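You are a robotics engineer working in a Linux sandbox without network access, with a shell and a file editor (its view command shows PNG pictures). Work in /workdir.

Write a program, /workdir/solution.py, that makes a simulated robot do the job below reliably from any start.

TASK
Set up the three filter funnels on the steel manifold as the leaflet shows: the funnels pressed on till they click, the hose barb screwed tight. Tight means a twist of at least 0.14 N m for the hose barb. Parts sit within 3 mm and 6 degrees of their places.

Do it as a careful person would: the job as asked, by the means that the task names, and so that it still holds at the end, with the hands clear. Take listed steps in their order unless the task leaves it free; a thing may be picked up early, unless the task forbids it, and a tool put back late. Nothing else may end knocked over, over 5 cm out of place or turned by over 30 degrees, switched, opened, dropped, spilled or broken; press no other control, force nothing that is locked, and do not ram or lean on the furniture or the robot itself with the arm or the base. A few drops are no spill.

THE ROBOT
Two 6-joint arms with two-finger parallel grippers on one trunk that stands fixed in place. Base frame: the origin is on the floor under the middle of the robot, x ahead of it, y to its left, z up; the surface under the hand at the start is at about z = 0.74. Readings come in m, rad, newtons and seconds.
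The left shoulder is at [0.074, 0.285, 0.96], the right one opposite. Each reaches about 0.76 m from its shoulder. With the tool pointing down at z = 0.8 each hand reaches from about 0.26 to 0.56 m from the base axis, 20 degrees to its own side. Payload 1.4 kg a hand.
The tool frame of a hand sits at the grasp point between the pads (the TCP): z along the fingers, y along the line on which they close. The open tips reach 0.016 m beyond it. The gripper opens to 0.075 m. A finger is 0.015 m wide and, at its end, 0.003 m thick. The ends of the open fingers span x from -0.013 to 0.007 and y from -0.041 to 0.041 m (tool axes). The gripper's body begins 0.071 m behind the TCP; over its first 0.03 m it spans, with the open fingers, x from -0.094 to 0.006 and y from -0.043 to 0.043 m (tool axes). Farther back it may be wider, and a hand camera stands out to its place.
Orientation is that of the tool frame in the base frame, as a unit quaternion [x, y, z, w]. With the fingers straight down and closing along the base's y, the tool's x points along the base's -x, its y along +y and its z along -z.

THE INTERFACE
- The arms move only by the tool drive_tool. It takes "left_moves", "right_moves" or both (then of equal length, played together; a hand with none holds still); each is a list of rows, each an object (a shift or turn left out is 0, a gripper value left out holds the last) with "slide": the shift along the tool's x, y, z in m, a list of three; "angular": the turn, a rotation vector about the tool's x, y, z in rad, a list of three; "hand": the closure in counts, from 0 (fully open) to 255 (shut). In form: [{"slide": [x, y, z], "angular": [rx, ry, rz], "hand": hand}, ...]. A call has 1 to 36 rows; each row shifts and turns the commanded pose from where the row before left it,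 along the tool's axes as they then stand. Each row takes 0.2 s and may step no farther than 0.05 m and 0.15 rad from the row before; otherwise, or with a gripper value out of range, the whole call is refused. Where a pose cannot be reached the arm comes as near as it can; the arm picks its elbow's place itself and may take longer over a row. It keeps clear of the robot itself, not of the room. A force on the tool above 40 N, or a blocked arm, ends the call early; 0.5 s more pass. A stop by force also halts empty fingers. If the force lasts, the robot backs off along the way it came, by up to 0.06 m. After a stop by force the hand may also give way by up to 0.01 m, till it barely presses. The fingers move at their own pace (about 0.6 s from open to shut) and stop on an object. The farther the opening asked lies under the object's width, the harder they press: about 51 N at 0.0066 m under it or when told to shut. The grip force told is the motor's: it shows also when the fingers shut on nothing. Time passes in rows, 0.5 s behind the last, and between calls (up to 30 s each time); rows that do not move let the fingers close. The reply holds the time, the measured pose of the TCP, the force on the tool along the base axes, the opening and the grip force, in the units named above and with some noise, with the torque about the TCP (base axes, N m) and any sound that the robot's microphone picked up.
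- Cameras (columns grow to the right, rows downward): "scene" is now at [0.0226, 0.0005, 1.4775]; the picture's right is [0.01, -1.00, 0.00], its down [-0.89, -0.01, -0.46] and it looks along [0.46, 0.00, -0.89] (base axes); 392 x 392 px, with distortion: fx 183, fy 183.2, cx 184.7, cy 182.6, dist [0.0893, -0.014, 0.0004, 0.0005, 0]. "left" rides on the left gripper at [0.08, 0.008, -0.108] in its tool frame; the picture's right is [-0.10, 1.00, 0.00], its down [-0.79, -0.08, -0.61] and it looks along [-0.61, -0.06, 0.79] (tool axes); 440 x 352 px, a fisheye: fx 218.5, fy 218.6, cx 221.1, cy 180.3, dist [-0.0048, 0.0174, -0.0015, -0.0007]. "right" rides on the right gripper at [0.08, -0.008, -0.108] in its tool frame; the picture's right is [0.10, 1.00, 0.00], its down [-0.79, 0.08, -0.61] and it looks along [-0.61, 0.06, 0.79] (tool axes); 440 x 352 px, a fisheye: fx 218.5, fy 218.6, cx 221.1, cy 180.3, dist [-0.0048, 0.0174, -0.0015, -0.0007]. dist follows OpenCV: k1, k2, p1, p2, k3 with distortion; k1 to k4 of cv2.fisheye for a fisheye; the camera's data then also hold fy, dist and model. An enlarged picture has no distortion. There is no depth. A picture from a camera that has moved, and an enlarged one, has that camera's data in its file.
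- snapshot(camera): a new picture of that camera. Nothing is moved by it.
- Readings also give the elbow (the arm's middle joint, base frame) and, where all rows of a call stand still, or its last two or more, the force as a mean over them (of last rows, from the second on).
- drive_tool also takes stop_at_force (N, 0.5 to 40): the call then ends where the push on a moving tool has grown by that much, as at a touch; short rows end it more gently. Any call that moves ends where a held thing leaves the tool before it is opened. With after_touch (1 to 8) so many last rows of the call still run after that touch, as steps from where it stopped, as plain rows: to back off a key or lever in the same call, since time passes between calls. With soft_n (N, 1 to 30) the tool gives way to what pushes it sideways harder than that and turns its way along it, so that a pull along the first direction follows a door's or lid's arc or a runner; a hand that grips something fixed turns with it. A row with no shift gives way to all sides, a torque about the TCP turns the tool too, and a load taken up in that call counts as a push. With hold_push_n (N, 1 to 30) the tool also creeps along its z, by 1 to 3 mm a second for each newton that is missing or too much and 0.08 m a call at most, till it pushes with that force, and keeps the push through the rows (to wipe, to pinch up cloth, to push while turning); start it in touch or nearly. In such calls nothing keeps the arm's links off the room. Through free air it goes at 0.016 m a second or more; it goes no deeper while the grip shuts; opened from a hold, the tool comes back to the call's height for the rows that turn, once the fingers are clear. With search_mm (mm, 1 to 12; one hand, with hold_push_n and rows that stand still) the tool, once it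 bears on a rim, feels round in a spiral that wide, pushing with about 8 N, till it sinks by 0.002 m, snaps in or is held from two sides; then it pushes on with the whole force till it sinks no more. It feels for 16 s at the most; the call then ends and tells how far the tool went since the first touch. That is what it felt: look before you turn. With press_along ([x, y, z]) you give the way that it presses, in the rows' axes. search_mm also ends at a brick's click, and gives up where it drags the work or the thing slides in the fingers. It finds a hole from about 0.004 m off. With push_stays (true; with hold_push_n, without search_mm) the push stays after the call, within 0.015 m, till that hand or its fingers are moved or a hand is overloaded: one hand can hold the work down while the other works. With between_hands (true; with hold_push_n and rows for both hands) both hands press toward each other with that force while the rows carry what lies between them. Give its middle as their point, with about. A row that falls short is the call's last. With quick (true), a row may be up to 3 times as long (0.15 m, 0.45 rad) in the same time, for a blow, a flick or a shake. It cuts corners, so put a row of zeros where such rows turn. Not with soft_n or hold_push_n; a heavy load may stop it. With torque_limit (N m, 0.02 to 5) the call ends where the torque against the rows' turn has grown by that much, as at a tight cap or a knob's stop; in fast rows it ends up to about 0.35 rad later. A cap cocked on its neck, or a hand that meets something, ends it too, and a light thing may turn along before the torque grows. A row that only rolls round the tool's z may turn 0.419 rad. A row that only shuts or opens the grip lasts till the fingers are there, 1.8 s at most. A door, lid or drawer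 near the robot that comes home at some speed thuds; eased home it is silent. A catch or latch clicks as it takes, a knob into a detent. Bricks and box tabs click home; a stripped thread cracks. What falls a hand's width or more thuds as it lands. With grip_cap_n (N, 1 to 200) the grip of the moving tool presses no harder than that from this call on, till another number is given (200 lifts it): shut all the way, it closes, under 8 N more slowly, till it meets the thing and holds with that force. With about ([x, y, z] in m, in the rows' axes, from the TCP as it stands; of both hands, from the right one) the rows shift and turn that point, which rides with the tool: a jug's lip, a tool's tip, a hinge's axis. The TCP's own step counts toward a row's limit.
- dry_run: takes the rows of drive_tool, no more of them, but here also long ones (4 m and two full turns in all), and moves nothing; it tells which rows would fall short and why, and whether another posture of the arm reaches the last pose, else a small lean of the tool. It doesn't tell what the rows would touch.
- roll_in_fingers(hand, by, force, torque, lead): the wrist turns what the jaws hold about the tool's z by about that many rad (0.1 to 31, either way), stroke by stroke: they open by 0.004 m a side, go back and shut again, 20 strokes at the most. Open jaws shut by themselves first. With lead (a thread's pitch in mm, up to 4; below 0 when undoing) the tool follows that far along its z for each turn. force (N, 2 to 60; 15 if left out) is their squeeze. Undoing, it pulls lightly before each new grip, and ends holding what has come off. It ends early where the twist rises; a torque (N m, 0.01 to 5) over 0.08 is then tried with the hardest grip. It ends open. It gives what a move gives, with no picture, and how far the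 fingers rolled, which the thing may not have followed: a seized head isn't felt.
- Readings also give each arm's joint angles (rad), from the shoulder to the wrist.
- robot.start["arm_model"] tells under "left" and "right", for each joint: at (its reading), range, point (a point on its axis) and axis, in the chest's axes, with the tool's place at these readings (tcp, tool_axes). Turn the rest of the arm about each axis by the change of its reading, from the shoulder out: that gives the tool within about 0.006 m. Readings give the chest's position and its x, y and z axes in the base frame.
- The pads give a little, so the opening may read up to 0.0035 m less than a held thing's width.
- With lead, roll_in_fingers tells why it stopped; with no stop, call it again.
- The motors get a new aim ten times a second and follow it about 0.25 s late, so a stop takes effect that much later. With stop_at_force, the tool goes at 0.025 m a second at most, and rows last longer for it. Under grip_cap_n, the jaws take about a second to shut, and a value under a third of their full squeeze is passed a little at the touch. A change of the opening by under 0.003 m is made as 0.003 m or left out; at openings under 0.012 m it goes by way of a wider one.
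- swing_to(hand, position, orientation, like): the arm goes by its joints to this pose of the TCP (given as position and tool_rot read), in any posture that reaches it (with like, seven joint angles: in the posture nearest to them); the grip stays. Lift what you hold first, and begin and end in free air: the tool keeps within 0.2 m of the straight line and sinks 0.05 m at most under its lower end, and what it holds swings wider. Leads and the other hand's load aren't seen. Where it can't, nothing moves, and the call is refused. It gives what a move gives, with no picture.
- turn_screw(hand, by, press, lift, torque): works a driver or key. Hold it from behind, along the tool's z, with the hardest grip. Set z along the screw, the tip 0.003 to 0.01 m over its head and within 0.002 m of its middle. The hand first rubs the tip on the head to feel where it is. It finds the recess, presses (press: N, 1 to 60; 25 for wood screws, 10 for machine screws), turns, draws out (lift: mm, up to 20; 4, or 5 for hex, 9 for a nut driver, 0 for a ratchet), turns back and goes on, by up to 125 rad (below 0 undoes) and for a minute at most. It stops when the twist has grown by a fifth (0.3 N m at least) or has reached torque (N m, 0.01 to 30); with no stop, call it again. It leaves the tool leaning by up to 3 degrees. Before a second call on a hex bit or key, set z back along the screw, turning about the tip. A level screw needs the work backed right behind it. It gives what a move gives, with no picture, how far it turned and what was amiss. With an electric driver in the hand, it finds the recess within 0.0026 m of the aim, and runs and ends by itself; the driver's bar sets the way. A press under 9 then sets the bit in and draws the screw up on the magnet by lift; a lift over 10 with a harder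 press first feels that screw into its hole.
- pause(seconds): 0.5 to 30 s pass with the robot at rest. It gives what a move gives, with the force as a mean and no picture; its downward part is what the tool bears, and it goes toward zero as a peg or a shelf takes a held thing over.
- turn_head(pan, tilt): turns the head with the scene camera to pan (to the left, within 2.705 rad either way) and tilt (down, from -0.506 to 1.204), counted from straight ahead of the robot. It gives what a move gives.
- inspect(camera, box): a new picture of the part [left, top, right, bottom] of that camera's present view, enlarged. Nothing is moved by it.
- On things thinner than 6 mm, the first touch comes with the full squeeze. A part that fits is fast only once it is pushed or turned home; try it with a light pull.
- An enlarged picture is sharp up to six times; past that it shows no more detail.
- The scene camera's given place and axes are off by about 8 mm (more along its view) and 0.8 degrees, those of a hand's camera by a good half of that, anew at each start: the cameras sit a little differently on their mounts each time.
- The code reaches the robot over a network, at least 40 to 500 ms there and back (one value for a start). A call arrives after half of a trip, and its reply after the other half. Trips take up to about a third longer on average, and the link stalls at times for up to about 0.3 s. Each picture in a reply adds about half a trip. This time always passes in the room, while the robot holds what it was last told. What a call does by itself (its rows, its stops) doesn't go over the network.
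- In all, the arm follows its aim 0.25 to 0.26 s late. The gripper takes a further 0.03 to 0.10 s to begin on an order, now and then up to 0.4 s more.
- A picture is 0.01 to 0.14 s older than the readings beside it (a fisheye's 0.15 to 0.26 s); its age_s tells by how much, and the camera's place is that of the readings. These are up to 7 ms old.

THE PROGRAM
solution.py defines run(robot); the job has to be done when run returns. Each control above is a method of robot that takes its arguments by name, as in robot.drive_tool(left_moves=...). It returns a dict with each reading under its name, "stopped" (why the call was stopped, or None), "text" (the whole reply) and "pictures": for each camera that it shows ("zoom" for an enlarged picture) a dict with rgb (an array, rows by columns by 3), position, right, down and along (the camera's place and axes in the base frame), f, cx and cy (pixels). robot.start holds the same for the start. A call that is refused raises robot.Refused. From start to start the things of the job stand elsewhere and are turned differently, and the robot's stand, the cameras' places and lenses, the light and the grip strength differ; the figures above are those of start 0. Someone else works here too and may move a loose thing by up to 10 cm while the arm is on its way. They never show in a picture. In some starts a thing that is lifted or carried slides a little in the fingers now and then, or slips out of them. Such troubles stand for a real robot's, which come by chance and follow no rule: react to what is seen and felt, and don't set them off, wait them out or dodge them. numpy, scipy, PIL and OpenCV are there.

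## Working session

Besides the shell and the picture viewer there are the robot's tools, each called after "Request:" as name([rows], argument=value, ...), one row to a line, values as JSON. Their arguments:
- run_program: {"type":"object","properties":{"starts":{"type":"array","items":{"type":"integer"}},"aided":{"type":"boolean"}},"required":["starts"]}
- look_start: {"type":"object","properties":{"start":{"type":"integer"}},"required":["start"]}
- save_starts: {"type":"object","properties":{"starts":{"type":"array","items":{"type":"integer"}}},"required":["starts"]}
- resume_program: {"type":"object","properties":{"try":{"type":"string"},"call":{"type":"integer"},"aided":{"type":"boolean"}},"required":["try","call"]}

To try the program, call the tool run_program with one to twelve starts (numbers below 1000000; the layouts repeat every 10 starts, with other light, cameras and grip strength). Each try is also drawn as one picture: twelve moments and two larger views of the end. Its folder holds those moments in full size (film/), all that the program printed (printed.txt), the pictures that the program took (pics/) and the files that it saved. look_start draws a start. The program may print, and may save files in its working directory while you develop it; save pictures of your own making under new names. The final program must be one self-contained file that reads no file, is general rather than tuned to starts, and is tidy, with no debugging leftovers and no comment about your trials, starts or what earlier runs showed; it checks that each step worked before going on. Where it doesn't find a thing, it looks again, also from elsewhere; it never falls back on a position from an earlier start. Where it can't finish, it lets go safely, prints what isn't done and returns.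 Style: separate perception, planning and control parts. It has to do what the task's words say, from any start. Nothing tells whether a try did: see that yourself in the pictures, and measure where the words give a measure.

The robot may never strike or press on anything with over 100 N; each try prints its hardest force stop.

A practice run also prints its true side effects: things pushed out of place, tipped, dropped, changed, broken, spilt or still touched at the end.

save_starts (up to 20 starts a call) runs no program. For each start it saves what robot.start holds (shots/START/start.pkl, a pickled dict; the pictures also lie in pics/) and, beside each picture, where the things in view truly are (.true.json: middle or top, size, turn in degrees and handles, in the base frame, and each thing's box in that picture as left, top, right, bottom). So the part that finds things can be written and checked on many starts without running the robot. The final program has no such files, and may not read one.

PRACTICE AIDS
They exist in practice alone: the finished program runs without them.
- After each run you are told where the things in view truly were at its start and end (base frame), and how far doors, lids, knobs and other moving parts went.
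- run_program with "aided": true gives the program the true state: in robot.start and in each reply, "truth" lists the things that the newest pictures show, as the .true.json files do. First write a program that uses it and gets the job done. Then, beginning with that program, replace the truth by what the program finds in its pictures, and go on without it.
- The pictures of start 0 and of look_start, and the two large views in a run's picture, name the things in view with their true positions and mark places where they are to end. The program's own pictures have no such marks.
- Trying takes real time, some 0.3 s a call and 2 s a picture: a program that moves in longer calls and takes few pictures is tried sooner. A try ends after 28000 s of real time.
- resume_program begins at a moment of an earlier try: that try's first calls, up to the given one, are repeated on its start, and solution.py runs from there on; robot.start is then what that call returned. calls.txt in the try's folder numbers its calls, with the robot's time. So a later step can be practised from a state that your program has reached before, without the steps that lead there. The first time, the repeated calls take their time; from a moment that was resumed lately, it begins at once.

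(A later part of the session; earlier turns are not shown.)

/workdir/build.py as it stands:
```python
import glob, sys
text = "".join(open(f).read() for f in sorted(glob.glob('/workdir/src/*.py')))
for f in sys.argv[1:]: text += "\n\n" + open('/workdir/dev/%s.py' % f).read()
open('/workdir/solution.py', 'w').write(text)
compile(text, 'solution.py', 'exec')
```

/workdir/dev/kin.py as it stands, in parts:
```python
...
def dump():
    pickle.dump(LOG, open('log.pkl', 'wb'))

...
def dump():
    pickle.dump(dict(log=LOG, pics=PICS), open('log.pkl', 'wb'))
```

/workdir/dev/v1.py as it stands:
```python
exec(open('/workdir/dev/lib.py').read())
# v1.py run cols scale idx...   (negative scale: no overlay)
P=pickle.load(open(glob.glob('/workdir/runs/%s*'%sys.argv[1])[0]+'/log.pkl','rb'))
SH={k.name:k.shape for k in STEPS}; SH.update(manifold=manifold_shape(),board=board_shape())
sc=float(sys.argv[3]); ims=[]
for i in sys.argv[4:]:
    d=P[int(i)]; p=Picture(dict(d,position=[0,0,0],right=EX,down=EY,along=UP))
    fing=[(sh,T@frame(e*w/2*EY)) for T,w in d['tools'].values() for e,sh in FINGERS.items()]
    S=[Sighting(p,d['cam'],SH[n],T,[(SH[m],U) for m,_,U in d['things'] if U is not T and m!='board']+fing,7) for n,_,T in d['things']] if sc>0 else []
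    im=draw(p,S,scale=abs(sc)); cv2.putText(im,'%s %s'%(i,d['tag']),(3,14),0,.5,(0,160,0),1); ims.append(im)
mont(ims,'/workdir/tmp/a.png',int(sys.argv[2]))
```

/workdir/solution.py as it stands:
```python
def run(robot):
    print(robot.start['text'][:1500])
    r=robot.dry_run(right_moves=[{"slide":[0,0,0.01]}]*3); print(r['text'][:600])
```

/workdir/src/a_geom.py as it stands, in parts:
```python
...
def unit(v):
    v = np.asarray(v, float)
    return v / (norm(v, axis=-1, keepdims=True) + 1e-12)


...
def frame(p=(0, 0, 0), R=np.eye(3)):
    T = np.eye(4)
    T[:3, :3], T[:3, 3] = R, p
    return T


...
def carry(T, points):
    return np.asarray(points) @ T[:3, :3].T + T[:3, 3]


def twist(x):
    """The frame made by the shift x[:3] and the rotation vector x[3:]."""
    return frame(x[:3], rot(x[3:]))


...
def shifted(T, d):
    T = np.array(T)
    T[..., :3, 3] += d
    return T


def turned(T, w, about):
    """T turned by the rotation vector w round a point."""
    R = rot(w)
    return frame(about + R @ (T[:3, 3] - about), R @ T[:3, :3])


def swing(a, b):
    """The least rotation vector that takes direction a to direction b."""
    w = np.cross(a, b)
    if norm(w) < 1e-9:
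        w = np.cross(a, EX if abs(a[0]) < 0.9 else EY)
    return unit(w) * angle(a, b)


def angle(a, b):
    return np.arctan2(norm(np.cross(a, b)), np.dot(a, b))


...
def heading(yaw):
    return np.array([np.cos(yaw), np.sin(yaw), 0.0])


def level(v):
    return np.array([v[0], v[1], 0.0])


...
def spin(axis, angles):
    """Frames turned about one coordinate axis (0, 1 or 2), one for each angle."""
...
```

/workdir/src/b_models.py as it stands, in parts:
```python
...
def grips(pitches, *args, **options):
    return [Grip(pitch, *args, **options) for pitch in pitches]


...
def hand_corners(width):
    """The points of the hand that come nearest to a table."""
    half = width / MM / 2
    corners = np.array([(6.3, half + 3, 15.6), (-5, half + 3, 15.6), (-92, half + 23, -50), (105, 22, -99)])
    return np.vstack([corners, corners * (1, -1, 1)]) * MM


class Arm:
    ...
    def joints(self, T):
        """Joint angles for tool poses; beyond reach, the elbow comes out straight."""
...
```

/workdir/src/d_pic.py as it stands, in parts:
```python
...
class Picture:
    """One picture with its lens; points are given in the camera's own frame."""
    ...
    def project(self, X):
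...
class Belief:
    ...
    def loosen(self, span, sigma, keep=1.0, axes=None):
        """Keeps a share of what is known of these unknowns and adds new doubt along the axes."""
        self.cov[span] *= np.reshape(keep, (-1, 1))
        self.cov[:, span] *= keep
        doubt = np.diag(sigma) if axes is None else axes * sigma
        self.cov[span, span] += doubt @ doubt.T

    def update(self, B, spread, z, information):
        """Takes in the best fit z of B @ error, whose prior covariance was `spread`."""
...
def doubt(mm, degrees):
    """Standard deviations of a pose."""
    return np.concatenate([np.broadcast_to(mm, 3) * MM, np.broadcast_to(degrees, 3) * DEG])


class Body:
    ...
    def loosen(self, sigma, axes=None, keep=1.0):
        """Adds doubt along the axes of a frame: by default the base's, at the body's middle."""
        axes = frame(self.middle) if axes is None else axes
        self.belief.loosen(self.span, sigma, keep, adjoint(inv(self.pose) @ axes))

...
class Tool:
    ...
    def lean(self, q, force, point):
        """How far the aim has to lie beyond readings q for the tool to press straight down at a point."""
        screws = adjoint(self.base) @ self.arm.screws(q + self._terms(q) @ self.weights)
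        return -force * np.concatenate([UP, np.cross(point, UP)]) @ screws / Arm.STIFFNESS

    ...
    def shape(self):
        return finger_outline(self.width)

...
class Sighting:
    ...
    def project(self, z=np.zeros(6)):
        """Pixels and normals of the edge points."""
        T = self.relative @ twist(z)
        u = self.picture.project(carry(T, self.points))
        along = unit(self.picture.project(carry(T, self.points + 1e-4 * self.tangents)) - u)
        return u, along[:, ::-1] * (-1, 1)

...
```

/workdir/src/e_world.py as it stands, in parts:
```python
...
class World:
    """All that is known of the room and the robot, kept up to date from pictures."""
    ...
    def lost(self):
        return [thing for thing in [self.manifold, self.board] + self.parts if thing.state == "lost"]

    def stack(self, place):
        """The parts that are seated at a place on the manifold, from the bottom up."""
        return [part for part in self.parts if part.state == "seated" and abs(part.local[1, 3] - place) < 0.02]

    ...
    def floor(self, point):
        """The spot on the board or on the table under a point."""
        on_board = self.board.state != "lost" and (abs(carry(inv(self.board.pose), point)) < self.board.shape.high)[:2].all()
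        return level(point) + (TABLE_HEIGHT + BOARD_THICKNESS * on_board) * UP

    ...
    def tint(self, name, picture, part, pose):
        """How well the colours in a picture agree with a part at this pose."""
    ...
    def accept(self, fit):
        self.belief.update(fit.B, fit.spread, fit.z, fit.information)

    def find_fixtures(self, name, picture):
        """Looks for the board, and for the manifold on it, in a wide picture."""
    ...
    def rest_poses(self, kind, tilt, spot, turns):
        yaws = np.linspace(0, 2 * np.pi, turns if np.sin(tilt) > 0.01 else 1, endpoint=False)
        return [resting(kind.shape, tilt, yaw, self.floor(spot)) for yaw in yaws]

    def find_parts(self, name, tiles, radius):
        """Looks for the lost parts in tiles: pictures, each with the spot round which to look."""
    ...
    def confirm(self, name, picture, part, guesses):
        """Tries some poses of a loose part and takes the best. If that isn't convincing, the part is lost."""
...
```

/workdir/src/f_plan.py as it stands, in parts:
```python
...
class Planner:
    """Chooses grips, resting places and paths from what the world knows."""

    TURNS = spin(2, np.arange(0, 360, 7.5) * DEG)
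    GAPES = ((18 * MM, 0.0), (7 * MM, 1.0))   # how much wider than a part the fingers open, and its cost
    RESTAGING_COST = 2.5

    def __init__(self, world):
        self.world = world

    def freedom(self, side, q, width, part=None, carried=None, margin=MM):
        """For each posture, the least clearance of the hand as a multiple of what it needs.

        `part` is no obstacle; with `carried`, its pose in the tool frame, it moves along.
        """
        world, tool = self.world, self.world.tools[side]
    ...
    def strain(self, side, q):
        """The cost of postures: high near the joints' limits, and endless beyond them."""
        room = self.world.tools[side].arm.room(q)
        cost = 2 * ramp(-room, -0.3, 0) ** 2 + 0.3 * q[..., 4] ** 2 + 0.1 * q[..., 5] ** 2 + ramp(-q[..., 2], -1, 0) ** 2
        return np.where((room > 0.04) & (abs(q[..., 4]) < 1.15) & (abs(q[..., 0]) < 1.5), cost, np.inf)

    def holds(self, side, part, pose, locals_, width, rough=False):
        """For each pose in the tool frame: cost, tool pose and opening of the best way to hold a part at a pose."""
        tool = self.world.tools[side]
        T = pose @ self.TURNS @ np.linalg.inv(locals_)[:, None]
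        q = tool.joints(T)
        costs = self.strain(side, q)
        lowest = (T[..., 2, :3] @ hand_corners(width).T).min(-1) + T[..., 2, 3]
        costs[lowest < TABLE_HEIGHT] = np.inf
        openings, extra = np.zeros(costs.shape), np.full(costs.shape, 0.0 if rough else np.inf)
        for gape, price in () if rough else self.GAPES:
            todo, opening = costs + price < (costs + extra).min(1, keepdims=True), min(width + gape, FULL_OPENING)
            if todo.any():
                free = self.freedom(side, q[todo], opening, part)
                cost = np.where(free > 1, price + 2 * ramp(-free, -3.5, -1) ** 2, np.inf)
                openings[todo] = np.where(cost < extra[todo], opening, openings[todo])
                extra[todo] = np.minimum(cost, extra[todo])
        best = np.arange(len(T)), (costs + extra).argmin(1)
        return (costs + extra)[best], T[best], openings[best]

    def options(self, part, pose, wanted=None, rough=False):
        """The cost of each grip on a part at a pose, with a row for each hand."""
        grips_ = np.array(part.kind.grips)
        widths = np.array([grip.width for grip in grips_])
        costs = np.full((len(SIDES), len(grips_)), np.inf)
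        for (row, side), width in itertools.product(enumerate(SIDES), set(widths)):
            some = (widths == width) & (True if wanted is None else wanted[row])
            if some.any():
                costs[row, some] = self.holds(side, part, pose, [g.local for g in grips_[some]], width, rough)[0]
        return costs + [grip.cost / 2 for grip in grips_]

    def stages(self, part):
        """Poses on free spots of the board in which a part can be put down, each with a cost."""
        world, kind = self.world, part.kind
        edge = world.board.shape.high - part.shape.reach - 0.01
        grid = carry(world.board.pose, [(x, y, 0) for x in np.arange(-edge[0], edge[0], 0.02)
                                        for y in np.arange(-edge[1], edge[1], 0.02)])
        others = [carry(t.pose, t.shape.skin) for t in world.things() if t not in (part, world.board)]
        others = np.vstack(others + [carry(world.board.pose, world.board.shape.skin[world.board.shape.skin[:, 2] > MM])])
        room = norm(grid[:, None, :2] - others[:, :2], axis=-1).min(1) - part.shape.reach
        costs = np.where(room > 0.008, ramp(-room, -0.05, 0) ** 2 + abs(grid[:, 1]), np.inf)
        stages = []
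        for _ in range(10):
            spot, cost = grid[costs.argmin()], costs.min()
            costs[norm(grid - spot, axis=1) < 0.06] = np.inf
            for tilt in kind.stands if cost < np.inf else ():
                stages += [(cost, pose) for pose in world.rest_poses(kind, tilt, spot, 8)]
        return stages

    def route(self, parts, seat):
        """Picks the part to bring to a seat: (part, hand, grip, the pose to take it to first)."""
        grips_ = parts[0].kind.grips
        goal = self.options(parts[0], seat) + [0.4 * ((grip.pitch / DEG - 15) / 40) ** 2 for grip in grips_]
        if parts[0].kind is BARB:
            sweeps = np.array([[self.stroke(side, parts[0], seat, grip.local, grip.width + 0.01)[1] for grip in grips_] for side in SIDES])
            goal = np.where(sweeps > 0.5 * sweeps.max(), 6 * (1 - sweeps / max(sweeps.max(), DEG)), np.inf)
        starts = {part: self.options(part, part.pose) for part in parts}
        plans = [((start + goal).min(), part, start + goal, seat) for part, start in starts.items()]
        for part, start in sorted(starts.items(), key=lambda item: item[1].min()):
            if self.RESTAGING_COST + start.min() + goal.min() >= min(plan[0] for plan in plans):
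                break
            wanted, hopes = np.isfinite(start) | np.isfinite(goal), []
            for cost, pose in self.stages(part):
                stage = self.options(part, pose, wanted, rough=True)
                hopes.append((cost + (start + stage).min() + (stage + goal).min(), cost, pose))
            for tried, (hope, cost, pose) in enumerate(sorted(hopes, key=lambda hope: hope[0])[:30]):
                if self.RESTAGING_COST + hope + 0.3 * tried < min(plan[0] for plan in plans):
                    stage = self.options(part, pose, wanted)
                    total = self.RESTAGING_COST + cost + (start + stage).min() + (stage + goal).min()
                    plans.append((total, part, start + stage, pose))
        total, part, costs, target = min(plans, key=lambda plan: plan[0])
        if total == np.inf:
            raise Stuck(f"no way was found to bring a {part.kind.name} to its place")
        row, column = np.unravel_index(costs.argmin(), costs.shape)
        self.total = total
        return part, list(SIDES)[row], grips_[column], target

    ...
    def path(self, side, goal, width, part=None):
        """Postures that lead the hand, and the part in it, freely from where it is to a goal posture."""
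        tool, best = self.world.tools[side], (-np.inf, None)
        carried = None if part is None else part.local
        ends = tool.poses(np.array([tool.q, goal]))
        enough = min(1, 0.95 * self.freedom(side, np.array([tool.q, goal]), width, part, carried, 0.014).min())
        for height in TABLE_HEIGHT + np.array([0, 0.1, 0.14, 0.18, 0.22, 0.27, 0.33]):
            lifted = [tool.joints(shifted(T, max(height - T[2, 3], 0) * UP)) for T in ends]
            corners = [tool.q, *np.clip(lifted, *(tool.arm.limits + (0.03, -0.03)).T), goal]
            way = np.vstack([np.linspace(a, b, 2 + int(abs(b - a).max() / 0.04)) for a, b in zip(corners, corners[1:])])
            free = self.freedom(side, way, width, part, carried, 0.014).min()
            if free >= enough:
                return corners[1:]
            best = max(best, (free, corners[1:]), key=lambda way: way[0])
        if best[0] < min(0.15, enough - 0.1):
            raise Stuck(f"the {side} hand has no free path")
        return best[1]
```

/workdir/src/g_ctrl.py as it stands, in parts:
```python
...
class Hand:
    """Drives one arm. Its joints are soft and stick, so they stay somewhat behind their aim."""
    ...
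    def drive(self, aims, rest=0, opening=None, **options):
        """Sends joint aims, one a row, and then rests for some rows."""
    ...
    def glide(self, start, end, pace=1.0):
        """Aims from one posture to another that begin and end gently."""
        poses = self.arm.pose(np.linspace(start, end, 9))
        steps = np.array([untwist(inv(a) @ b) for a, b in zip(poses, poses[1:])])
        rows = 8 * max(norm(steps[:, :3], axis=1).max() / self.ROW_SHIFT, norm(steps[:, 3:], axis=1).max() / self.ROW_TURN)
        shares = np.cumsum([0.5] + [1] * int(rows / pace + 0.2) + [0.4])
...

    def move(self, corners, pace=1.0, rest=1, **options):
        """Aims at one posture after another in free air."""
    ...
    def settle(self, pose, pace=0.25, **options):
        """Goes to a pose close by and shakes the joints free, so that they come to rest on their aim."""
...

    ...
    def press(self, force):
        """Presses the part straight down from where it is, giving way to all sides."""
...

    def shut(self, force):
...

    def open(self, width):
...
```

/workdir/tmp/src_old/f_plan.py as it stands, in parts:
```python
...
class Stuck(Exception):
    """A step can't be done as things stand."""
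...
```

```bash
cd /workdir && cat > src/e_zeyes.py <<'EOF'


class Eyes:
    """Takes pictures and hands them to the world."""

    def __init__(self, robot, world):
        self.robot, self.world = robot, world

    def shoot(self, name, points=None, margin=0.012):
        """An enlarged picture of some points, or a wide one if there are none in view."""
        world, picture = self.world, None
        if points is not None:
            lens, ahead = world.lenses[name], carry(inv(world.cameras[name].pose), points)
            u = lens.project(ahead)
            half = max(np.ptp(u, axis=0).max() / 2 + margin * lens.f[0] / norm(ahead, axis=1).mean(), lens.size[0] / 12)
            box = np.clip((u.min(0) + u.max(0)) / 2 + [[-half], [half]], 0, lens.size).round().astype(int)
            if (box[1] - box[0]).min() > 0.6 * half:
                picture = Picture(self.robot.inspect(camera=name, box=box.ravel().tolist())["pictures"]["zoom"])
        picture = picture or Picture(self.robot.snapshot(camera=name)["pictures"][name])
        if name in SIDES:
            tool = world.tools[name]
            tool.follow(tool.arm.joints(picture.told @ inv(world.mounts[name])))
        return picture

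    def track(self, name, picture, bodies, least=0.55):
        """Corrects the world by where a picture shows some bodies. Tells whether it does show them."""
        fit = self.world.fit(name, picture, bodies)
        if not fit or fit.quality < least:
            return False
        self.world.accept(fit)
        return True

    def follow(self, name, picture, part, *doubts):
        """Tracks a part that may have shifted, allowing for more and more doubt."""
        for sigma in doubts:
            part.loosen(sigma)
            fit = self.world.fit(name, picture, [part])
            if fit and fit.quality > (0.6 if sigma is doubts[-1] else 0.75):
                if self.world.tint(name, picture, part, part.pose @ twist(fit.z)) > 0.4:
                    self.world.accept(fit)
                    return True
        return False

    def glance(self, side):
        """Finds where a hand is from all that its camera sees."""
        picture, things = self.shoot(side), [thing for thing in self.world.things() if thing.state != "held"]
        for thing in things:
            if thing.state == "loose":
                thing.loosen(doubt((0.7, 0.7, 0.1), 0.7))
        return self.track(side, picture, things) and self.track(side, picture, things)

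    def examine(self, side, part):
        """Takes a close look at a loose part, which is lost if it isn't there."""
        world, spot = self.world, part.middle
        picture = self.shoot(side, carry(part.pose, part.shape.skin), 0.018)
        likely = [(0.05, part.pose)] + [(0, world.rest_poses(part.kind, 0, spot, 1)[0])]
        others = [(0, pose) for tilt in part.kind.rests for pose in world.rest_poses(part.kind, tilt, spot, 16)]
        return world.confirm(side, picture, part, likely) or world.confirm(side, picture, part, others)

    def watch(self, side, part, place):
        """Looks at a part together with its seat. Tells whether the part was seen."""
        world = self.world
        poses = part.pose, shifted(world.seat(part.kind, place), -0.015 * UP)
        picture = self.shoot(side, np.vstack([carry(pose, part.shape.skin) for pose in poses]))
        for thing in [world.manifold] + world.stack(place):
            if thing is not part:
                self.track(side, picture, [thing])
        return self.follow(side, picture, part, doubt(1.5, 2), doubt(5, 8))

    def survey(self):
        """Looks over the table with the head camera for what is lost."""
        world = self.world
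        if not world.find_fixtures("scene", self.shoot("scene")):
            return
        near = [part.middle for part in world.lost() if part.seen]
        everywhere = carry(world.board.pose, [(x, y, 0) for x in (0.1, -0.11) for y in (0, -0.22, 0.22, -0.44, 0.44)])
        for spots in (near, everywhere):
            tiles = [(self.shoot("scene", [world.floor(spot)], 0.15), spot) for spot in spots if world.lost()]
            for picture, _ in tiles:
                self.track("scene", picture, [world.manifold, world.board])
            world.find_parts("scene", tiles, 0.125)
EOF
python3 - <<'EOF'
s=open('/workdir/src/f_plan.py').read()
s=s.replace(" & (abs(q[..., 4]) < 1.15) & (abs(q[..., 0]) < 1.5), cost"," & (abs(q[..., 4]) < 1.15), cost")
s=s.replace('''    def holds(self, side, part, pose, locals_, width, rough=False):''','''    def holds(self, side, part, pose, locals_, width, push=0.0, rough=False):''')
s=s.replace('''        costs = self.strain(side, q)
        lowest = (T[..., 2, :3] @ hand_corners(width).T).min(-1) + T[..., 2, 3]
        costs[lowest < TABLE_HEIGHT] = np.inf
''','''        raised, pressing = tool.joints(shifted(T, 0.035 * UP)), q + tool.lean(q, push, pose[:3, 3])
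        costs = self.strain(side, np.array([q, raised, pressing])).mean(0)
        lowest = (T[..., 2, :3] @ hand_corners(width).T).min(-1) + T[..., 2, 3]
        costs[lowest < TABLE_HEIGHT] = np.inf
''')
s=s.replace("def options(self, part, pose, wanted=None, rough=False):","def options(self, part, pose, wanted=None, **how):").replace("for g in grips_[some]], width, rough)[0]","for g in grips_[some]], width, **how)[0]")
a=s.index('    def route(')
s=s[:a]+'''    def next_task(self):
        """The next kind of part and its place: in the leaflet's order, and from the far end of the manifold."""
        world = self.world
        for kind in STEPS:
            places = [place for place in kind.places if kind not in [part.kind for part in world.stack(place)]]
            if places:
                middle = np.mean([part.middle for part in world.parts if part.kind is kind and part.state != "seated"], 0)
                return kind, max(places, key=lambda place: norm(world.seat(kind, place)[:3, 3] - middle))
        return None

    def fitting(self, part, seat):
        """The cost of each grip for fitting a part into its seat, with a row for each hand."""
        kind = part.kind
        costs = self.options(part, seat, push=kind.push)
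        if kind is not BARB:
            return costs + [0.4 * ((grip.pitch / DEG - 15) / 40) ** 2 for grip in kind.grips]
        sweeps = np.array([[self.stroke(side, part, seat, grip.local)[1] * (grip.pitch > 0) for grip in kind.grips]
                           for side in SIDES]) * np.isfinite(costs)
        return np.where(sweeps > 0.5 * sweeps.max(), 6 * (1 - sweeps / max(sweeps.max(), DEG)), np.inf)

    def route(self, parts, seat):
        """Picks the part to bring to a seat: (part, hand, grip, where to put it down first or None)."""
        goal = self.fitting(parts[0], seat)
        starts = {part: self.options(part, part.pose) for part in parts}
        plans = [((start + goal).min(), part, start + goal, None) for part, start in starts.items()]
        for part, start in sorted(starts.items(), key=lambda item: item[1].min()):
            if self.RESTAGING_COST + start.min() + goal.min() >= min(plan[0] for plan in plans):
                break
            wanted, hopes = np.isfinite(start) | np.isfinite(goal), []
            for cost, pose in self.stages(part, part.kind.stands):
                stage = self.options(part, pose, wanted, rough=True)
                hopes.append((cost + (start + stage).min() + (stage + goal).min(), cost, pose))
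            for tried, (hope, cost, pose) in enumerate(sorted(hopes, key=lambda hope: hope[0])[:30]):
                if self.RESTAGING_COST + hope + 0.3 * tried < min(plan[0] for plan in plans):
                    stage = self.options(part, pose, wanted)
                    total = self.RESTAGING_COST + cost + (start + stage).min() + (stage + goal).min()
                    plans.append((total, part, start + stage, pose))
        total, part, costs, stage = min(plans, key=lambda plan: plan[0])
        if total == np.inf:
            raise Stuck(f"no way was found to bring a {part.kind.name} to its place")
        row, column = np.unravel_index(costs.argmin(), costs.shape)
        return part, list(SIDES)[row], part.kind.grips[column], stage

    def hold(self, side, part, pose, local, width, push=0.0):
        """The tool pose and the opening for taking or leaving a part at a pose."""
        costs, poses, openings = self.holds(side, part, pose, [local], width, push)
        if costs[0] == np.inf:
            raise Stuck(f"the {side} hand has no room to hold the {part.kind.name} there")
        return poses[0], openings[0]

    def stroke(self, side, part, pose, local):
        """The longest free clockwise sweep of a hand round a part's axis: (first tool pose, angle)."""
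        T = pose @ self.TURNS[::-1] @ inv(local)
        q = self.world.tools[side].joints(T)
        free = self.strain(side, q) < 2
        if free.any():
            free[free] = self.freedom(side, q[free], self.STROKE_OPENING, part) > 1.6
        free, q = np.tile(free, 2), np.tile(q, (2, 1))
        linked = free[1:] & free[:-1] & (abs(np.diff(q, axis=0)).max(1) < 0.5)
        steps = [np.append(linked[k:], False).argmin() for k in range(len(T))]
        return T[np.argmax(steps)], max(steps) * 2 * np.pi / len(T)

    def standoff(self, side, pose, width, part):
        """The tool pose from which open fingers reach a part best, or to which they leave it."""
        tool = self.world.tools[side]
        up = unit(UP - pose[2, 1] * pose[:3, 1])
        best = (-np.inf, None)
        for back in (0, 0.4, 1, 3):
            way = np.array([shifted(pose, step * unit(up - back * pose[:3, 2])) for step in (0.015, 0.03, 0.045)])
            q = tool.joints(way)
            merit = min(self.freedom(side, q, width, part).min(), 4) - 0.2 * back - min(self.strain(side, q[-1]), 9)
            best = max(best, (merit, way[-1]), key=lambda option: option[0])
        return best[1]

    def path(self, side, goal, width, part=None):
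        """Postures that lead the hand, and the part in it, freely from where it is to a goal posture."""
        tool, best = self.world.tools[side], (-np.inf, None)
        carried = None if part is None else part.local
        ends = tool.poses(np.array([tool.q, goal]))
        enough = min(1, 0.95 * self.freedom(side, np.array([tool.q, goal]), width, part, carried, 0.014).min())
        lowest = 0.22 if self.world.lost() else 0.13 if norm(level((ends[1] - ends[0])[:3, 3])) > 0.04 else 0
        for height in [TABLE_HEIGHT + height for height in (0, 0.13, 0.17, 0.22, 0.27, 0.33) if height >= lowest]:
            lifted = [tool.joints(shifted(T, share * max(height - T[2, 3], 0) * UP))
                      for T, share in zip(ends[[0, 0, 1, 1]], (0.4, 1, 1, 0.4))]
            corners = [tool.q, *np.clip(lifted, *(tool.arm.limits + (0.03, -0.03)).T), goal]
            way = np.vstack([np.linspace(a, b, 2 + int(abs(b - a).max() / 0.04)) for a, b in zip(corners, corners[1:])])
            free = self.freedom(side, way, width, part, carried, 0.014).min()
            if free >= enough:
                return corners[1:]
            best = max(best, (free, corners[1:]), key=lambda way: way[0])
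        if best[0] < min(0.15, enough - 0.1):
            raise Stuck(f"the {side} hand has no free path")
        return best[1]
'''
s=s.replace("    RESTAGING_COST = 2.5\n","    RESTAGING_COST = 2.5\n    STROKE_OPENING = 42 * MM\n")
s=s.replace("def stages(self, part):","def stages(self, part, tilts):").replace("for tilt in kind.stands if cost","for tilt in tilts if cost")
s=s.replace('''            lifted = [tool.joints(shifted(T, share * max(height - T[2, 3], 0) * UP))
                      for T, share in zip(ends[[0, 0, 1, 1]], (0.4, 1, 1, 0.4))]
''','''            lifted = [tool.joints(shifted(T, max(height - T[2, 3], 0) * UP)) for T in ends]
''')
open('/workdir/src/f_plan.py','w').write(s)
EOF
cat > src/h_job.py <<'EOF'


class Job:
    """Works through the leaflet, checking each step."""

    GRIP_FORCE = 30

    def __init__(self, robot):
        self.world = world = World(robot.start)
        self.eyes, self.planner = Eyes(robot, world), Planner(world)
        self.hands = {side: Hand(robot, world, side) for side in SIDES}

    def travel(self, hand, pose, opening=None):
        """Takes a hand to a pose in free air, with the other one out of the way."""
        for other in self.hands.values():
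            if other is not hand:
                self.park(other)
        width = max(hand.tool.width, opening or 0)
        hand.move(self.planner.path(hand.side, hand.tool.joints(pose), width, hand.part), opening=opening)

    def park(self, hand):
        sign = SIDES[hand.side]
        q = hand.arm.joints(frame([0.16, 0.56 * sign, 0.97]) @ spin(2, 69 * DEG * sign) @ spin(1, np.pi))
        if abs(q - hand.tool.q).max() > 0.1:
            known = self.world.board.state != "lost"
            hand.move(self.planner.path(hand.side, q, hand.tool.width, hand.part) if known else [q], rest=0)

    def calibrate(self, hand):
        """Learns where a hand truly is from views of its fingers and of the board."""
        sign, seen = SIDES[hand.side], 0
        for x, y, z, yaw, pitch in ((-0.08, 0.2, 0.2, -25, 10), (-0.02, 0.06, 0.17, -70, -15), (-0.03, 0.12, 0.17, 30, 0)):
            spot = np.minimum(carry(self.world.board.pose, [x, y * sign, z]), [0.44, 1, 1])
            self.travel(hand, frame(spot) @ spin(2, yaw * sign * DEG) @ spin(1, np.pi + pitch * DEG), FULL_OPENING)
            if not seen:
                fingers = self.eyes.shoot(hand.side, carry(hand.tool.pose, [0.05 * EY, -0.05 * EY]))
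                self.eyes.track(hand.side, fingers, [hand.tool])
            seen += self.eyes.glance(hand.side)
        if seen < 2:
            raise Stuck(f"the {hand.side} camera doesn't show the board")

    def pick(self, hand, part, grip):
        """Looks at a loose part from close by, takes it and lifts it."""
        side, planner = hand.side, self.planner
        pose, opening = planner.hold(side, part, part.pose, grip.local, grip.width)
        self.travel(hand, planner.standoff(side, pose, FULL_OPENING, part), FULL_OPENING)
        self.eyes.glance(side)
        expected = part.middle, part.pose[:3, 2]
        if not self.eyes.examine(side, part):
            raise Stuck(f"the {part.kind.name} is no longer where it was")
        if norm(part.middle - expected[0]) > 0.015 or angle(part.pose[:3, 2], expected[1]) > 15 * DEG:
            raise Stuck(f"the {part.kind.name} lies otherwise than it seemed")
        pose = min(part.pose @ spin(2, np.arange(360) * DEG) @ inv(grip.local), key=lambda T: norm((T - pose)[:3, :3]))
        hand.settle(pose, 0.3, opening=opening)
        if norm((hand.tool.pose - pose)[:3, 3]) > 3.5 * MM:
            raise Stuck(f"something is in the way of the fingers at the {part.kind.name}")
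        self.grasp(hand, part, grip, self.GRIP_FORCE)
        hand.move([hand.tool.joints(shifted(pose, 0.035 * UP))], 0.5, rest=0)

    def grasp(self, hand, part, grip, force):
        hand.shut(force)
        if abs(hand.tool.width + MM - grip.width) > 3.5 * MM:
            raise Stuck(f"the fingers didn't close on the {part.kind.name}")
        local = inv(hand.tool.pose) @ part.pose
        local = turned(local, swing(local[:3, 2], local[:3, 2] * (1, 0, 1)), np.zeros(3))
        local[1, 3] = 0
        part.put(hand.tool.pose @ local, doubt(1.5, 2), hand.tool)
        part.state, hand.part, hand.grip = "held", part, grip

    def release(self, hand, opening):
        """Lets go of what a hand holds and backs away from it."""
        part, hand.part = hand.part, None
        if part:
            part.put(part.pose, doubt(1, 1.5))
            part.state = "loose"
        hand.open(opening)
        hand.move([hand.tool.joints(self.planner.standoff(hand.side, hand.tool.pose, opening, part))], 0.4)

    def put_down(self, hand, stage):
        """Sets the held part down on the board."""
        part = hand.part
        pose, opening = self.planner.hold(hand.side, part, stage, part.local, hand.grip.width)
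        stage = pose @ part.local
        self.travel(hand, shifted(pose, 0.025 * UP))
        self.eyes.glance(hand.side)
        picture = self.eyes.shoot(hand.side, carry(part.pose, part.shape.skin))
        self.eyes.follow(hand.side, picture, part, doubt(1.5, 2), doubt(5, 8))
        hand.settle(stage @ inv(part.local), 0.15)
        self.release(hand, opening)

    def insert(self, hand, place):
        """Brings the held part into its seat."""
        world, side, part, kind = self.world, hand.side, hand.part, hand.part.kind
        seat = world.seat(kind, place)
        pose, opening = self.planner.hold(side, part, seat, part.local, hand.grip.width, kind.push)
        if kind is BARB:
            pose = self.planner.stroke(side, part, seat, part.local)[0]
        turn = inv(seat) @ pose @ part.local

        def above(height):
            return shifted(world.seat(kind, place) @ turn, height * UP) @ inv(part.local)

        def height():
            return (part.pose - world.seat(kind, place))[2, 3]

        def watch():
            if not self.eyes.watch(side, part, place):
                raise Stuck(f"the {kind.name} doesn't show in the fingers")

        self.travel(hand, above(kind.depth + 0.018))
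        self.eyes.glance(side)
        watch()
        for aside in [np.zeros(3)] * 2 + [2 * MM * heading(yaw * DEG) for yaw in (0, 120, 240)]:
            hand.settle(above(kind.depth + 5 * MM))
            watch()
            hand.settle(shifted(above(kind.depth - 4 * MM), aside), 0.1)
            if height() < kind.depth - 1.8 * MM:
                if kind is BARB:
                    return
                hand.settle(above(0), 0.1)
                if height() < kind.depth / 2:
                    break
        else:
            raise Stuck(f"the {kind.name} doesn't go into its seat")
        hand.heard = ""
        for force in np.arange(3, kind.push + 9, 3.5):
            if hand.heard if kind is FUNNEL else height() < 1.5 * MM or force > kind.push:
                break
            hand.press(force)
        for _ in range(int(force / 7)):
            hand.press(0)
        self.release(hand, opening)
        seen = self.eyes.watch(side, part, place)
        seat = world.seat(kind, place)
        if not seen or norm(part.middle - carry(seat, part.shape.middle)) > 3 * MM or angle(part.pose[:3, 2], UP) > 5 * DEG:
            raise Stuck(f"the {kind.name} doesn't sit right")
        part.put(seat, doubt(0.5, 0.5), world.manifold)
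        part.state = "seated"
EOF
cat > dev/log.py <<'EOF'
import pickle, functools
np.set_printoptions(suppress=True, precision=1, linewidth=200, floatmode='fixed')
PICS=[]; JOB=[]
def nm(w,t): return t.kind.name if getattr(t,'kind',0) else 'manifold' if t is w.manifold else 'board' if t is w.board else 'tool'
def state(w,name):
    return dict(cam=w.cameras[name].pose,things=[(nm(w,t),t.state,t.pose) for t in w.things()],tools={k:(t.pose,t.width) for k,t in w.tools.items()})
def wrapm(cls,name,before=None,after=None):
    f=getattr(cls,name)
    def g(*a,**k):
        if before: before(*a,**k)
        r=f(*a,**k)
        if after: after(r,*a,**k)
        return r
    setattr(cls,name,g)
def _shot(pic,s,name,*a,**k):
    PICS.append(dict(tag=name,name=name,rgb=cv2.imencode('.png',pic.rgb)[1],f=pic.f[0],fy=pic.f[1],cx=pic.centre[0],cy=pic.centre[1],model=pic.model,dist=pic.dist,**state(s.world,name))); pic.n=len(PICS)-1
    print('\n   pic',pic.n,name,end=' ')
wrapm(Eyes,'shoot',after=_shot)
def _fit(f,w,name,pic,bodies):
    if f:
        f.tag=(name,pic,bodies)
        if bodies[0].__dict__.get('state')!='lost':
            print('|',nm(w,bodies[0])[-4:] if len(bodies)==1 else 'all','q%.2f s%.0f'%(f.quality,f.surprise),end=' ')
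            if len(bodies)==1 and getattr(bodies[0],'kind',0): print('t%.2f'%w.tint(name,pic,bodies[0],bodies[0].pose@twist(f.z)),end=' ')
            if len(bodies)==1 and (norm(f.z[:3])>.001 or norm(f.z[3:5])>DEG): print(f.z[:3]*1e3,f.z[3:5]/DEG,end=' ')
wrapm(World,'fit',after=_fit)
def _acc(r,w,f): PICS[f.tag[1].n].update(state(w,f.tag[0])); w.last=f
wrapm(World,'accept',after=_acc)
def _conf(r,w,name,pic,part,*a,**k):
    if r: PICS[pic.n].update(state(w,name))
    if r or name!='scene': print('\n      confirm',pic.n,part.kind.name,r,*(['q%.2f s%.0f t%.2f'%(w.last.quality,w.last.surprise,w.tint(name,pic,part,part.pose)),part.middle*1e3,'tilt %.0f'%(angle(part.pose[:3,2],UP)/DEG)] if r else []),end=' ')
wrapm(World,'confirm',after=_conf)
def report(tag):
    def f(r,h,*a,**k):
        r=h.reply; w=JOB[0].world; s=''
        if h.part:
            p=h.part; seat=min((w.seat(p.kind,y) for y in p.kind.places),key=lambda T:norm((T-p.pose)[:3,3]))
            if norm((seat-p.pose)[:2,3])<.03: s='off %s tilt %s'%((p.pose-seat)[:3,3]*1e3,p.pose[:2,2]/DEG)
        if tag=='settle': s+=' err %s'%((h.tool.pose-a[0])[:3,3]*1e3)
        else: s+=' %s'%(a[0] if np.isscalar(a[0]) else '')
        print('\n   ',tag,s,'F',np.array(r.get(h.side+'_mean force',r[h.side+'_ft_force'])),'w%.1f'%(h.tool.width*1e3),r.get('heard',''),end=' ')
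    return f
for n in ('settle','press','shut'): wrapm(Hand,n,after=report(n))
def _drv(r,h,*a,**k):
    if 'heard' in h.reply: print('HEARD',h.reply['heard'],end=' ')
wrapm(Hand,'drive',after=_drv)
wrapm(Job,'__init__',after=lambda r,s,robot:JOB.append(s))
wrapm(Job,'pick',before=lambda s,h,part,grip:print('\nPICK',part.kind.name,h.side,'pitch %.0f'%(grip.pitch/DEG),part.middle*1e3,'t',max(x.reply['time'] for x in s.hands.values()),end=' '))
wrapm(Job,'put_down',before=lambda s,h,T:print('\nPUT',T[:3,3]*1e3,'tilt %.0f'%(angle(T[:3,2],UP)/DEG),end=' '))
wrapm(Job,'insert',before=lambda s,h,y:print('\nINSERT',y,end=' '))
def logged(f):
    def g(robot):
        try: f(robot)
        finally: pickle.dump(PICS,open('log.pkl','wb')); print('\n'+' '*1900+'.')
    return g
EOF
cat > dev/e8.py <<'EOF'
@logged
def run(robot):
    s=Job(robot); w=s.world
    for h in s.hands.values(): s.park(h)
    s.eyes.survey(); done=set()
    part=w.parts[-1]
    for k in range(5):
        part,side,grip,stage=s.planner.route([part],w.seat(BARB,PORT)); h=s.hands[side]
        if side not in done: s.calibrate(h); done.add(side)
        try: s.pick(h,part,grip)
        except Stuck as e: print(e); s.release(h,.05); s.park(h); s.eyes.survey(); continue
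        if stage is None: break
        s.put_down(h,stage)
    s.insert(h,PORT); h.press(2); h.press(3)
    def truth():
        r=robot.snapshot(camera=side)
        print('\n    TRUE',[(t['centre'],t['yaw'],t.get('tilt'),{k:v for k,v in t.items() if k not in('name','centre','yaw','tilt','box','size')}) for t in r.get('truth',[]) if t['name'] in('hose barb','steel manifold')],end=' ')
    truth()
    seat=lambda:w.seat(BARB,PORT)
    for n in range(24):
        T,sweep=s.planner.stroke(side,part,seat(),grip.local); sweep=min(sweep,80*DEG)
        goal=frame(seat()[:3,3],rot(swing(part.pose[:3,2],UP))@part.pose[:3,:3])
        z=(part.pose-goal)[2,3]
        Q=h.tool.joints(shifted(goal,z*UP)@spin(2,-np.linspace(0,sweep,int(sweep/.1)+2))@inv(part.local))
        A=[h.lean(q,2) for q in Q]; A=h.glide(h.aim,A[0])+A[1:]; M=[]
        for a in np.array_split(A,2):
            h.drive(list(a),2); r=h.reply
            tau=Arm.STIFFNESS*(h.aim-h.tool.q); dq=(h.tool.joints(turned(h.tool.pose,-.01*UP,part.pose[:3,3]))-h.tool.joints(h.tool.pose))/.01
            M+=[r[side+'_moment'][2]+np.cross((h.tool.pose-part.pose)[:3,3],r[side+'_ft_force'])[2],tau@dq]
        report('STROKE %d sweep %.0f M %.2f %.2f  %.2f %.2f'%(n,sweep/DEG,*M))(0,h,0)
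        h.press(0)
        part.put(part.pose,doubt(1,1.5),w.manifold); part.state='seated'; h.part=None; h.open(.042)
        s.eyes.watch(side,part,PORT); z=(part.pose-seat())[2,3]; print('z %.2f'%(z*1e3),part.pose[:2,2]/DEG,end=' ')
        truth()
        Q=h.tool.joints(shifted(goal,z*UP)@spin(2,-np.linspace(sweep,0,int(sweep/.12)+2))@inv(grip.local))
        h.drive(h.glide(h.aim,Q[0])+list(Q[1:])+list(Q[-1]+h.SHAKE),1)
        s.grasp(h,part,grip,8 if n<18 else 15 if n<20 else 25 if n<22 else 50)
EOF
sed -i 's/p=Picture(dict(d,position/p=Picture(dict(d,rgb=d["rgb"] if d["rgb"].ndim==3 else cv2.imdecode(d["rgb"],1),position/' dev/v1.py
cat > dev/e8pre.py <<'EOF'
BARB.grips=[g for g in BARB.grips]
_fitting=Planner.fitting
Planner.fitting=lambda s,part,seat:np.array([[np.inf]*len(BARB.grips),[0 if abs(g.pitch/DEG-57)<4 else np.inf for g in BARB.grips]])
EOF
python3 build.py log e8pre e8 && grep -h -o '"hose barb", "centre": [^]]*], "size": [^]]*], "yaw": [^,]*' shots/?/pics/*scene*.true.json; python3 - <<'EOF'
import pickle
for n in range(10):
    d=pickle.load(open(f'/workdir/runs/007_start{n}/log.pkl','rb'))
    print(n,[(t['centre'],t['yaw'],t['tilt']) for t in d['pics'][6]['truth'] if t['name']=='hose barb'])
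EOF
```

```text
"hose barb", "centre": [0.465, 0.462, 0.753], "size": [0.026, 0.026, 0.048], "yaw": -106.0
"hose barb", "centre": [0.512, 0.27, 0.761], "size": [0.026, 0.026, 0.048], "yaw": -147.0
"hose barb", "centre": [0.46, 0.263, 0.761], "size": [0.026, 0.026, 0.048], "yaw": -124.0
"hose barb", "centre": [0.504, 0.366, 0.761], "size": [0.026, 0.026, 0.048], "yaw": 134.0
"hose barb", "centre": [0.432, 0.37, 0.753], "size": [0.026, 0.026, 0.048], "yaw": 19.0
"hose barb", "centre": [0.535, 0.413, 0.753], "size": [0.026, 0.026, 0.048], "yaw": 158.0
"hose barb", "centre": [0.487, 0.348, 0.761], "size": [0.026, 0.026, 0.048], "yaw": 4.0
"hose barb", "centre": [0.588, 0.33, 0.761], "size": [0.026, 0.026, 0.048], "yaw": 160.0
"hose barb", "centre": [0.431, 0.223, 0.761], "size": [0.026, 0.026, 0.048], "yaw": -158.0
"hose barb", "centre": [0.378, 0.292, 0.761], "size": [0.026, 0.026, 0.048], "yaw": -80.0
0 [([0.465, 0.462, 0.753], -106.0, 90)]
1 [([0.512, 0.27, 0.761], -147.0, 90)]
2 [([0.46, 0.263, 0.761], -124.0, 90)]
3 [([0.504, 0.366, 0.761], 134.0, 90)]
4 [([0.432, 0.37, 0.753], 19.0, 90)]
5 [([0.535, 0.413, 0.753], 158.0, 89)]
6 [([0.487, 0.348, 0.761], 4.0, 90)]
7 [([0.588, 0.33, 0.761], 160.0, 90)]
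8 [([0.431, 0.223, 0.761], -158.0, 90)]
9 [([0.378, 0.292, 0.761], -80.0, 90)]
```

Request:
run_program(starts=[4,6], aided=true)

```text
start 4: the program crashed; ended at 122 s after 70 calls; force stops 0; side effects: none; picture: runs/014_start4/film.png
truly, at the start (base frame, m): filter base middle [0.579, -0.238, 0.769], turned -3.0 degrees; filter support middle [0.287, 0.09, 0.757], turned -77.0 degrees; funnel lid middle [0.492, 0.225, 0.76], turned -90.0 degrees; filter base middle [0.399, -0.263, 0.769], turned -90.0 degrees; filter support middle [0.271, 0.024, 0.757], turned 82.0 degrees; funnel lid middle [0.348, 0.372, 0.758], turned -2.0 degrees; filter base middle [0.27, -0.228, 0.769], turned -110.0 degrees; filter support middle [0.386, -0.181, 0.757], turned -101.0 degrees; funnel lid middle [0.267, 0.282, 0.76], turned 30.0 degrees; filter funnel middle [0.503, -0.441, 0.768], turned -153.0 degrees; filter funnel middle [0.409, -0.369, 0.776], turned -121.0 degrees; filter funnel middle [0.268, -0.334, 0.775], turned -80.0 degrees; hose barb middle [0.432, 0.37, 0.753], turned 19.0 degrees; steel manifold middle [0.477, -0.02, 0.778], turned -90.0 degrees; blue work board middle [0.427, -0.02, 0.75], turned -90.0 degrees
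truly, at the end (base frame, m): filter base middle [0.579, -0.238, 0.769], turned -3.0 degrees; filter support middle [0.287, 0.09, 0.757], turned -77.0 degrees; funnel lid middle [0.492, 0.225, 0.76], turned -90.0 degrees; filter base middle [0.399, -0.263, 0.769], turned -90.0 degrees; filter support middle [0.271, 0.024, 0.757], turned 82.0 degrees; funnel lid middle [0.348, 0.372, 0.758], turned -2.0 degrees; filter base middle [0.27, -0.228, 0.769], turned -110.0 degrees; filter support middle [0.386, -0.181, 0.757], turned -101.0 degrees; funnel lid middle [0.267, 0.282, 0.76], turned 30.0 degrees; filter funnel middle [0.503, -0.441, 0.768], turned -153.0 degrees; filter funnel middle [0.412, -0.371, 0.776], turned -40.0 degrees; filter funnel middle [0.269, -0.339, 0.775], turned -83.0 degrees; hose barb middle [0.476, -0.177, 0.82], turned -64.0 degrees; steel manifold middle [0.477, -0.02, 0.778], turned -90.0 degrees; blue work board middle [0.427, -0.02, 0.75], turned -90.0 degrees; filter manifold leaflet middle [0.748, 0.012, 0.873], turned -94.0 degrees
                                                                                                                                                                                                                                                                                                                                                                                                                                                                                                                                                                                                                                                                                                                                                                                                                                                                                                                                                                                                                                                                                                                                                                                                                                                                                                                                                                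                                                                                                                                                                                                                                                                                                                                                                                                                                                      .
Traceback (most recent call last):
  File "solution.py", line 1545, in g
    try: f(robot)
         ~^^^^^^^
  File "solution.py", line 1590, in run
    h.drive(h.glide(h.aim,Q[0])+list(Q[1:])+list(Q[-1]+h.SHAKE),1)
    ~~~~~~~^^^^^^^^^^^^^^^^^^^^^^^^^^^^^^^^^^^^^^^^^^^^^^^^^^^^^^^
  File "solution.py", line 1503, in g
    r=f(*a,**k)
  File "solution.py", line 1316, in drive
    raise Stuck(f"the {self.side} arm stopped short: {reply['stopped'] or 'out of reach'}")
<run_path>.Stuck: the right arm stopped short: out of reach

start 6: the program crashed; ended at 7 s after 13 calls; force stops 0; side effects: none; picture: runs/014_start6/film.png
truly, at the start (base frame, m): filter base middle [0.559, -0.242, 0.769], turned 100.0 degrees; filter support middle [0.423, 0.122, 0.757], turned -107.0 degrees; funnel lid middle [0.61, 0.207, 0.76], turned -65.0 degrees; filter base middle [0.425, -0.265, 0.769], turned -98.0 degrees; filter support middle [0.38, -0.014, 0.757], turned 179.0 degrees; funnel lid middle [0.308, 0.066, 0.76], turned 93.0 degrees; filter base middle [0.33, -0.238, 0.769], turned -170.0 degrees; filter support middle [0.438, -0.115, 0.757], turned -4.0 degrees; funnel lid middle [0.321, 0.265, 0.76], turned -15.0 degrees; filter funnel middle [0.593, -0.346, 0.776], turned -10.0 degrees; filter funnel middle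 [0.416, -0.534, 0.768], turned 71.0 degrees; filter funnel middle [0.34, -0.411, 0.773], turned -37.0 degrees; hose barb middle [0.487, 0.348, 0.761], turned 4.0 degrees; blue work board middle [0.477, -0.02, 0.75], turned -90.0 degrees; steel manifold middle [0.527, -0.02, 0.778], turned -90.0 degrees
truly, at the end (base frame, m): filter base middle [0.559, -0.242, 0.769], turned 100.0 degrees; filter support middle [0.423, 0.122, 0.757], turned -107.0 degrees; funnel lid middle [0.61, 0.207, 0.76], turned -65.0 degrees; filter base middle [0.425, -0.265, 0.769], turned -98.0 degrees; filter support middle [0.38, -0.014, 0.757], turned 179.0 degrees; funnel lid middle [0.308, 0.066, 0.76], turned 93.0 degrees; filter base middle [0.33, -0.238, 0.769], turned -170.0 degrees; filter support middle [0.438, -0.115, 0.757], turned -4.0 degrees; funnel lid middle [0.321, 0.265, 0.76], turned -15.0 degrees; filter funnel middle [0.593, -0.346, 0.776], turned -10.0 degrees; filter funnel middle [0.416, -0.534, 0.768], turned 71.0 degrees; filter funnel middle [0.34, -0.411, 0.773], turned -37.0 degrees; hose barb middle [0.487, 0.348, 0.761], turned 4.0 degrees
                                                                                                                                                                                                                                                                                                                                                                                                                                                                                                                                                                                                                                                                                                                                                                                                                                                                                                                                                                                                                                                                                                                                                                                                                                                                     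                                                                                                                                                                                                                                                                                                                                                                                                                                                                                                                                                                                           .
Traceback (most recent call last):
  File "solution.py", line 1545, in g
    try: f(robot)
         ~^^^^^^^
  File "solution.py", line 1562, in run
    part,side,grip,stage=s.planner.route([part],w.seat(BARB,PORT)); h=s.hands[side]
                         ~~~~~~~~~~~~~~~^^^^^^^^^^^^^^^^^^^^^^^^^^
  File "solution.py", line 1231, in route
    raise Stuck(f"no way was found to bring a {part.kind.name} to its place")
<run_path>.Stuck: no way was found to bring a hose barb to its place
```

```bash
cd /workdir; cut -c1-230 runs/014_start4/printed.txt | tail -n +28 | head -150
```

```text
   pic 13 left | all q0.84 s2 | all q0.84 s0 
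   pic 14 left | all q0.87 s4 | all q0.88 s0 
PICK hose barb left pitch -72 [427.0 381.0 752.6] t 23.5 
   pic 15 left | all q0.87 s3 | all q0.88 s1 
   pic 16 left 
      confirm 16 hose barb True q0.85 s0 t1.00 [427.4 381.6 752.8] tilt 91 
    settle  err [-0.2  1.1  0.4] F [ 0.4 -0.5  0.7] w44.0  
    shut  30 F [ 0.2  0.1 -0.1] w24.4  
PUT [393.3 -98.4 760.8] tilt 90 
   pic 17 left | all q0.86 s3 | all q0.87 s0 
   pic 18 left | barb q0.76 s10 t0.90 [-1.5  0.0  2.3] [0.1 7.9] 
    settle  err [-0.1 -0.4  1.0] F [ 0.7 -0.4  2.4] w24.4  
   pic 19 right | tool q0.96 s3 [-2.3  0.7 -1.7] [0.4 0.1] 
   pic 20 right | all q0.78 s10 | all q0.79 s2 
   pic 21 right | all q0.84 s3 | all q0.84 s0 
   pic 22 right | all q0.83 s6 | all q0.83 s1 
PICK hose barb right pitch 60 [394.1 -73.6 761.7] t 68.2 
   pic 23 right | all q0.84 s5 | all q0.84 s0 
   pic 24 right 
      confirm 24 hose barb True q0.69 s0 t0.86 [393.9 -73.0 761.1] tilt 90 
    settle  err [1.9 1.0 1.5] F [ 0.2 -0.5  0.4] w44.0  
    shut  30 F [-0.3 -0.1 -0.0] w25.2  
INSERT -0.17200000000000001 
   pic 25 right | all q0.82 s1 | all q0.82 s0 
   pic 26 right | fold q0.61 s1 | barb q0.67 s0 t1.00 | barb q0.67 s0 t1.00 
    settle off [-3.5 -1.2 11.4] tilt [0.9 0.3] err [-3.2 -1.1 -3.4] F [ 0.6 -0.5 -0.8] w25.2  
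   pic 27 right | fold q0.49 s2 | barb q0.65 s0 t1.00 | barb q0.65 s0 t1.00 
    settle off [-0.3  0.8  5.6] tilt [ 0.0 -0.3] err [-0.3  0.7 -0.4] F [ 0.0 -0.5  0.3] w24.8  
    press off [-0.6  0.9  5.2] tilt [ 0.1 -0.3] 2 F [ 0.4 -0.2  2.3] w24.8  
    press off [-0.7  0.9  5.0] tilt [ 0.2 -0.3] 3 F [ 0.0 -0.2  3.6] w24.8  
    TRUE [([0.476, -0.177, 0.821], 56.0, 0, {'foot_top_z': [0.797, 0.845]}), ([0.477, -0.02, 0.778], -90.0, 0, {'foot_top_z': [0.748, 0.808]})] 
    STROKE 0 sweep 60 M -0.03 2.27  -0.01 1.97 off [ 0.2 -1.2  5.2] tilt [-0.3  0.1] 0 F [-0.6 -1.1  1.4] w24.8  
    press off [ 0.5 -1.1  5.5] tilt [-0.4  0.0] 0 F [-0.2  1.5  1.2] w24.8  
   pic 28 right | fold q0.76 s4 [ 0.6 -0.4  1.6] [ 0.2 -0.1] | barb q0.68 s1 t1.00 [-1.0  0.1 -1.0] [-0.0  0.3] | barb q0.67 s0 t1.00 [-1.2  0.1 -1.1] [-0.1  0.4] z 4.49 [-0.2 -0.3] 
    TRUE [([0.476, -0.177, 0.82], -4.0, 0, {'foot_top_z': [0.796, 0.844]}), ([0.477, -0.02, 0.778], -90.0, 0, {'foot_top_z': [0.748, 0.808]})] 
    shut  8 F [ 0.1 -0.1 -0.2] w25.5  
    STROKE 1 sweep 60 M 0.06 1.12  0.05 0.70 off [-0.1 -0.8  4.1] tilt [ 0.5 -0.4] 0 F [-1.1 -0.3  1.8] w25.5  
    press off [ 0.4 -0.6  4.8] tilt [ 0.4 -0.5] 0 F [-0.3 -1.4 -2.5] w25.5  
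   pic 29 right | fold q0.77 s2 [ 0.6 -0.5  0.8] [ 0.0 -0.1] | barb q0.71 s1 t0.96 [0.6 1.2 0.1] [ 2.6 -1.1] | barb q0.73 s0 t0.96 [0.7 1.4 0.2] [ 2.9 -1.2] z 4.95 [-1.4  2.0] 
    TRUE [([0.476, -0.177, 0.82], -64.0, 0, {'foot_top_z': [0.796, 0.844]}), ([0.477, -0.02, 0.778], -90.0, 0, {'foot_top_z': [0.748, 0.808]})] 
                                                                                                                                                                                                                                      
Traceback (most recent call last):
  File "solution.py", line 1545, in g
    try: f(robot)
         ~^^^^^^^
  File "solution.py", line 1590, in run
    h.drive(h.glide(h.aim,Q[0])+list(Q[1:])+list(Q[-1]+h.SHAKE),1)
    ~~~~~~~^^^^^^^^^^^^^^^^^^^^^^^^^^^^^^^^^^^^^^^^^^^^^^^^^^^^^^^
  File "solution.py", line 1503, in g
    r=f(*a,**k)
  File "solution.py", line 1316, in drive
    raise Stuck(f"the {self.side} arm stopped short: {reply['stopped'] or 'out of reach'}")
<run_path>.Stuck: the right arm stopped short: out of reach
```

```bash
cd /workdir && OMP_NUM_THREADS=1 python3 dev/v1.py 014_start4 3 1.2 18 24 26 27 28 29
```

```text
(no output)
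```

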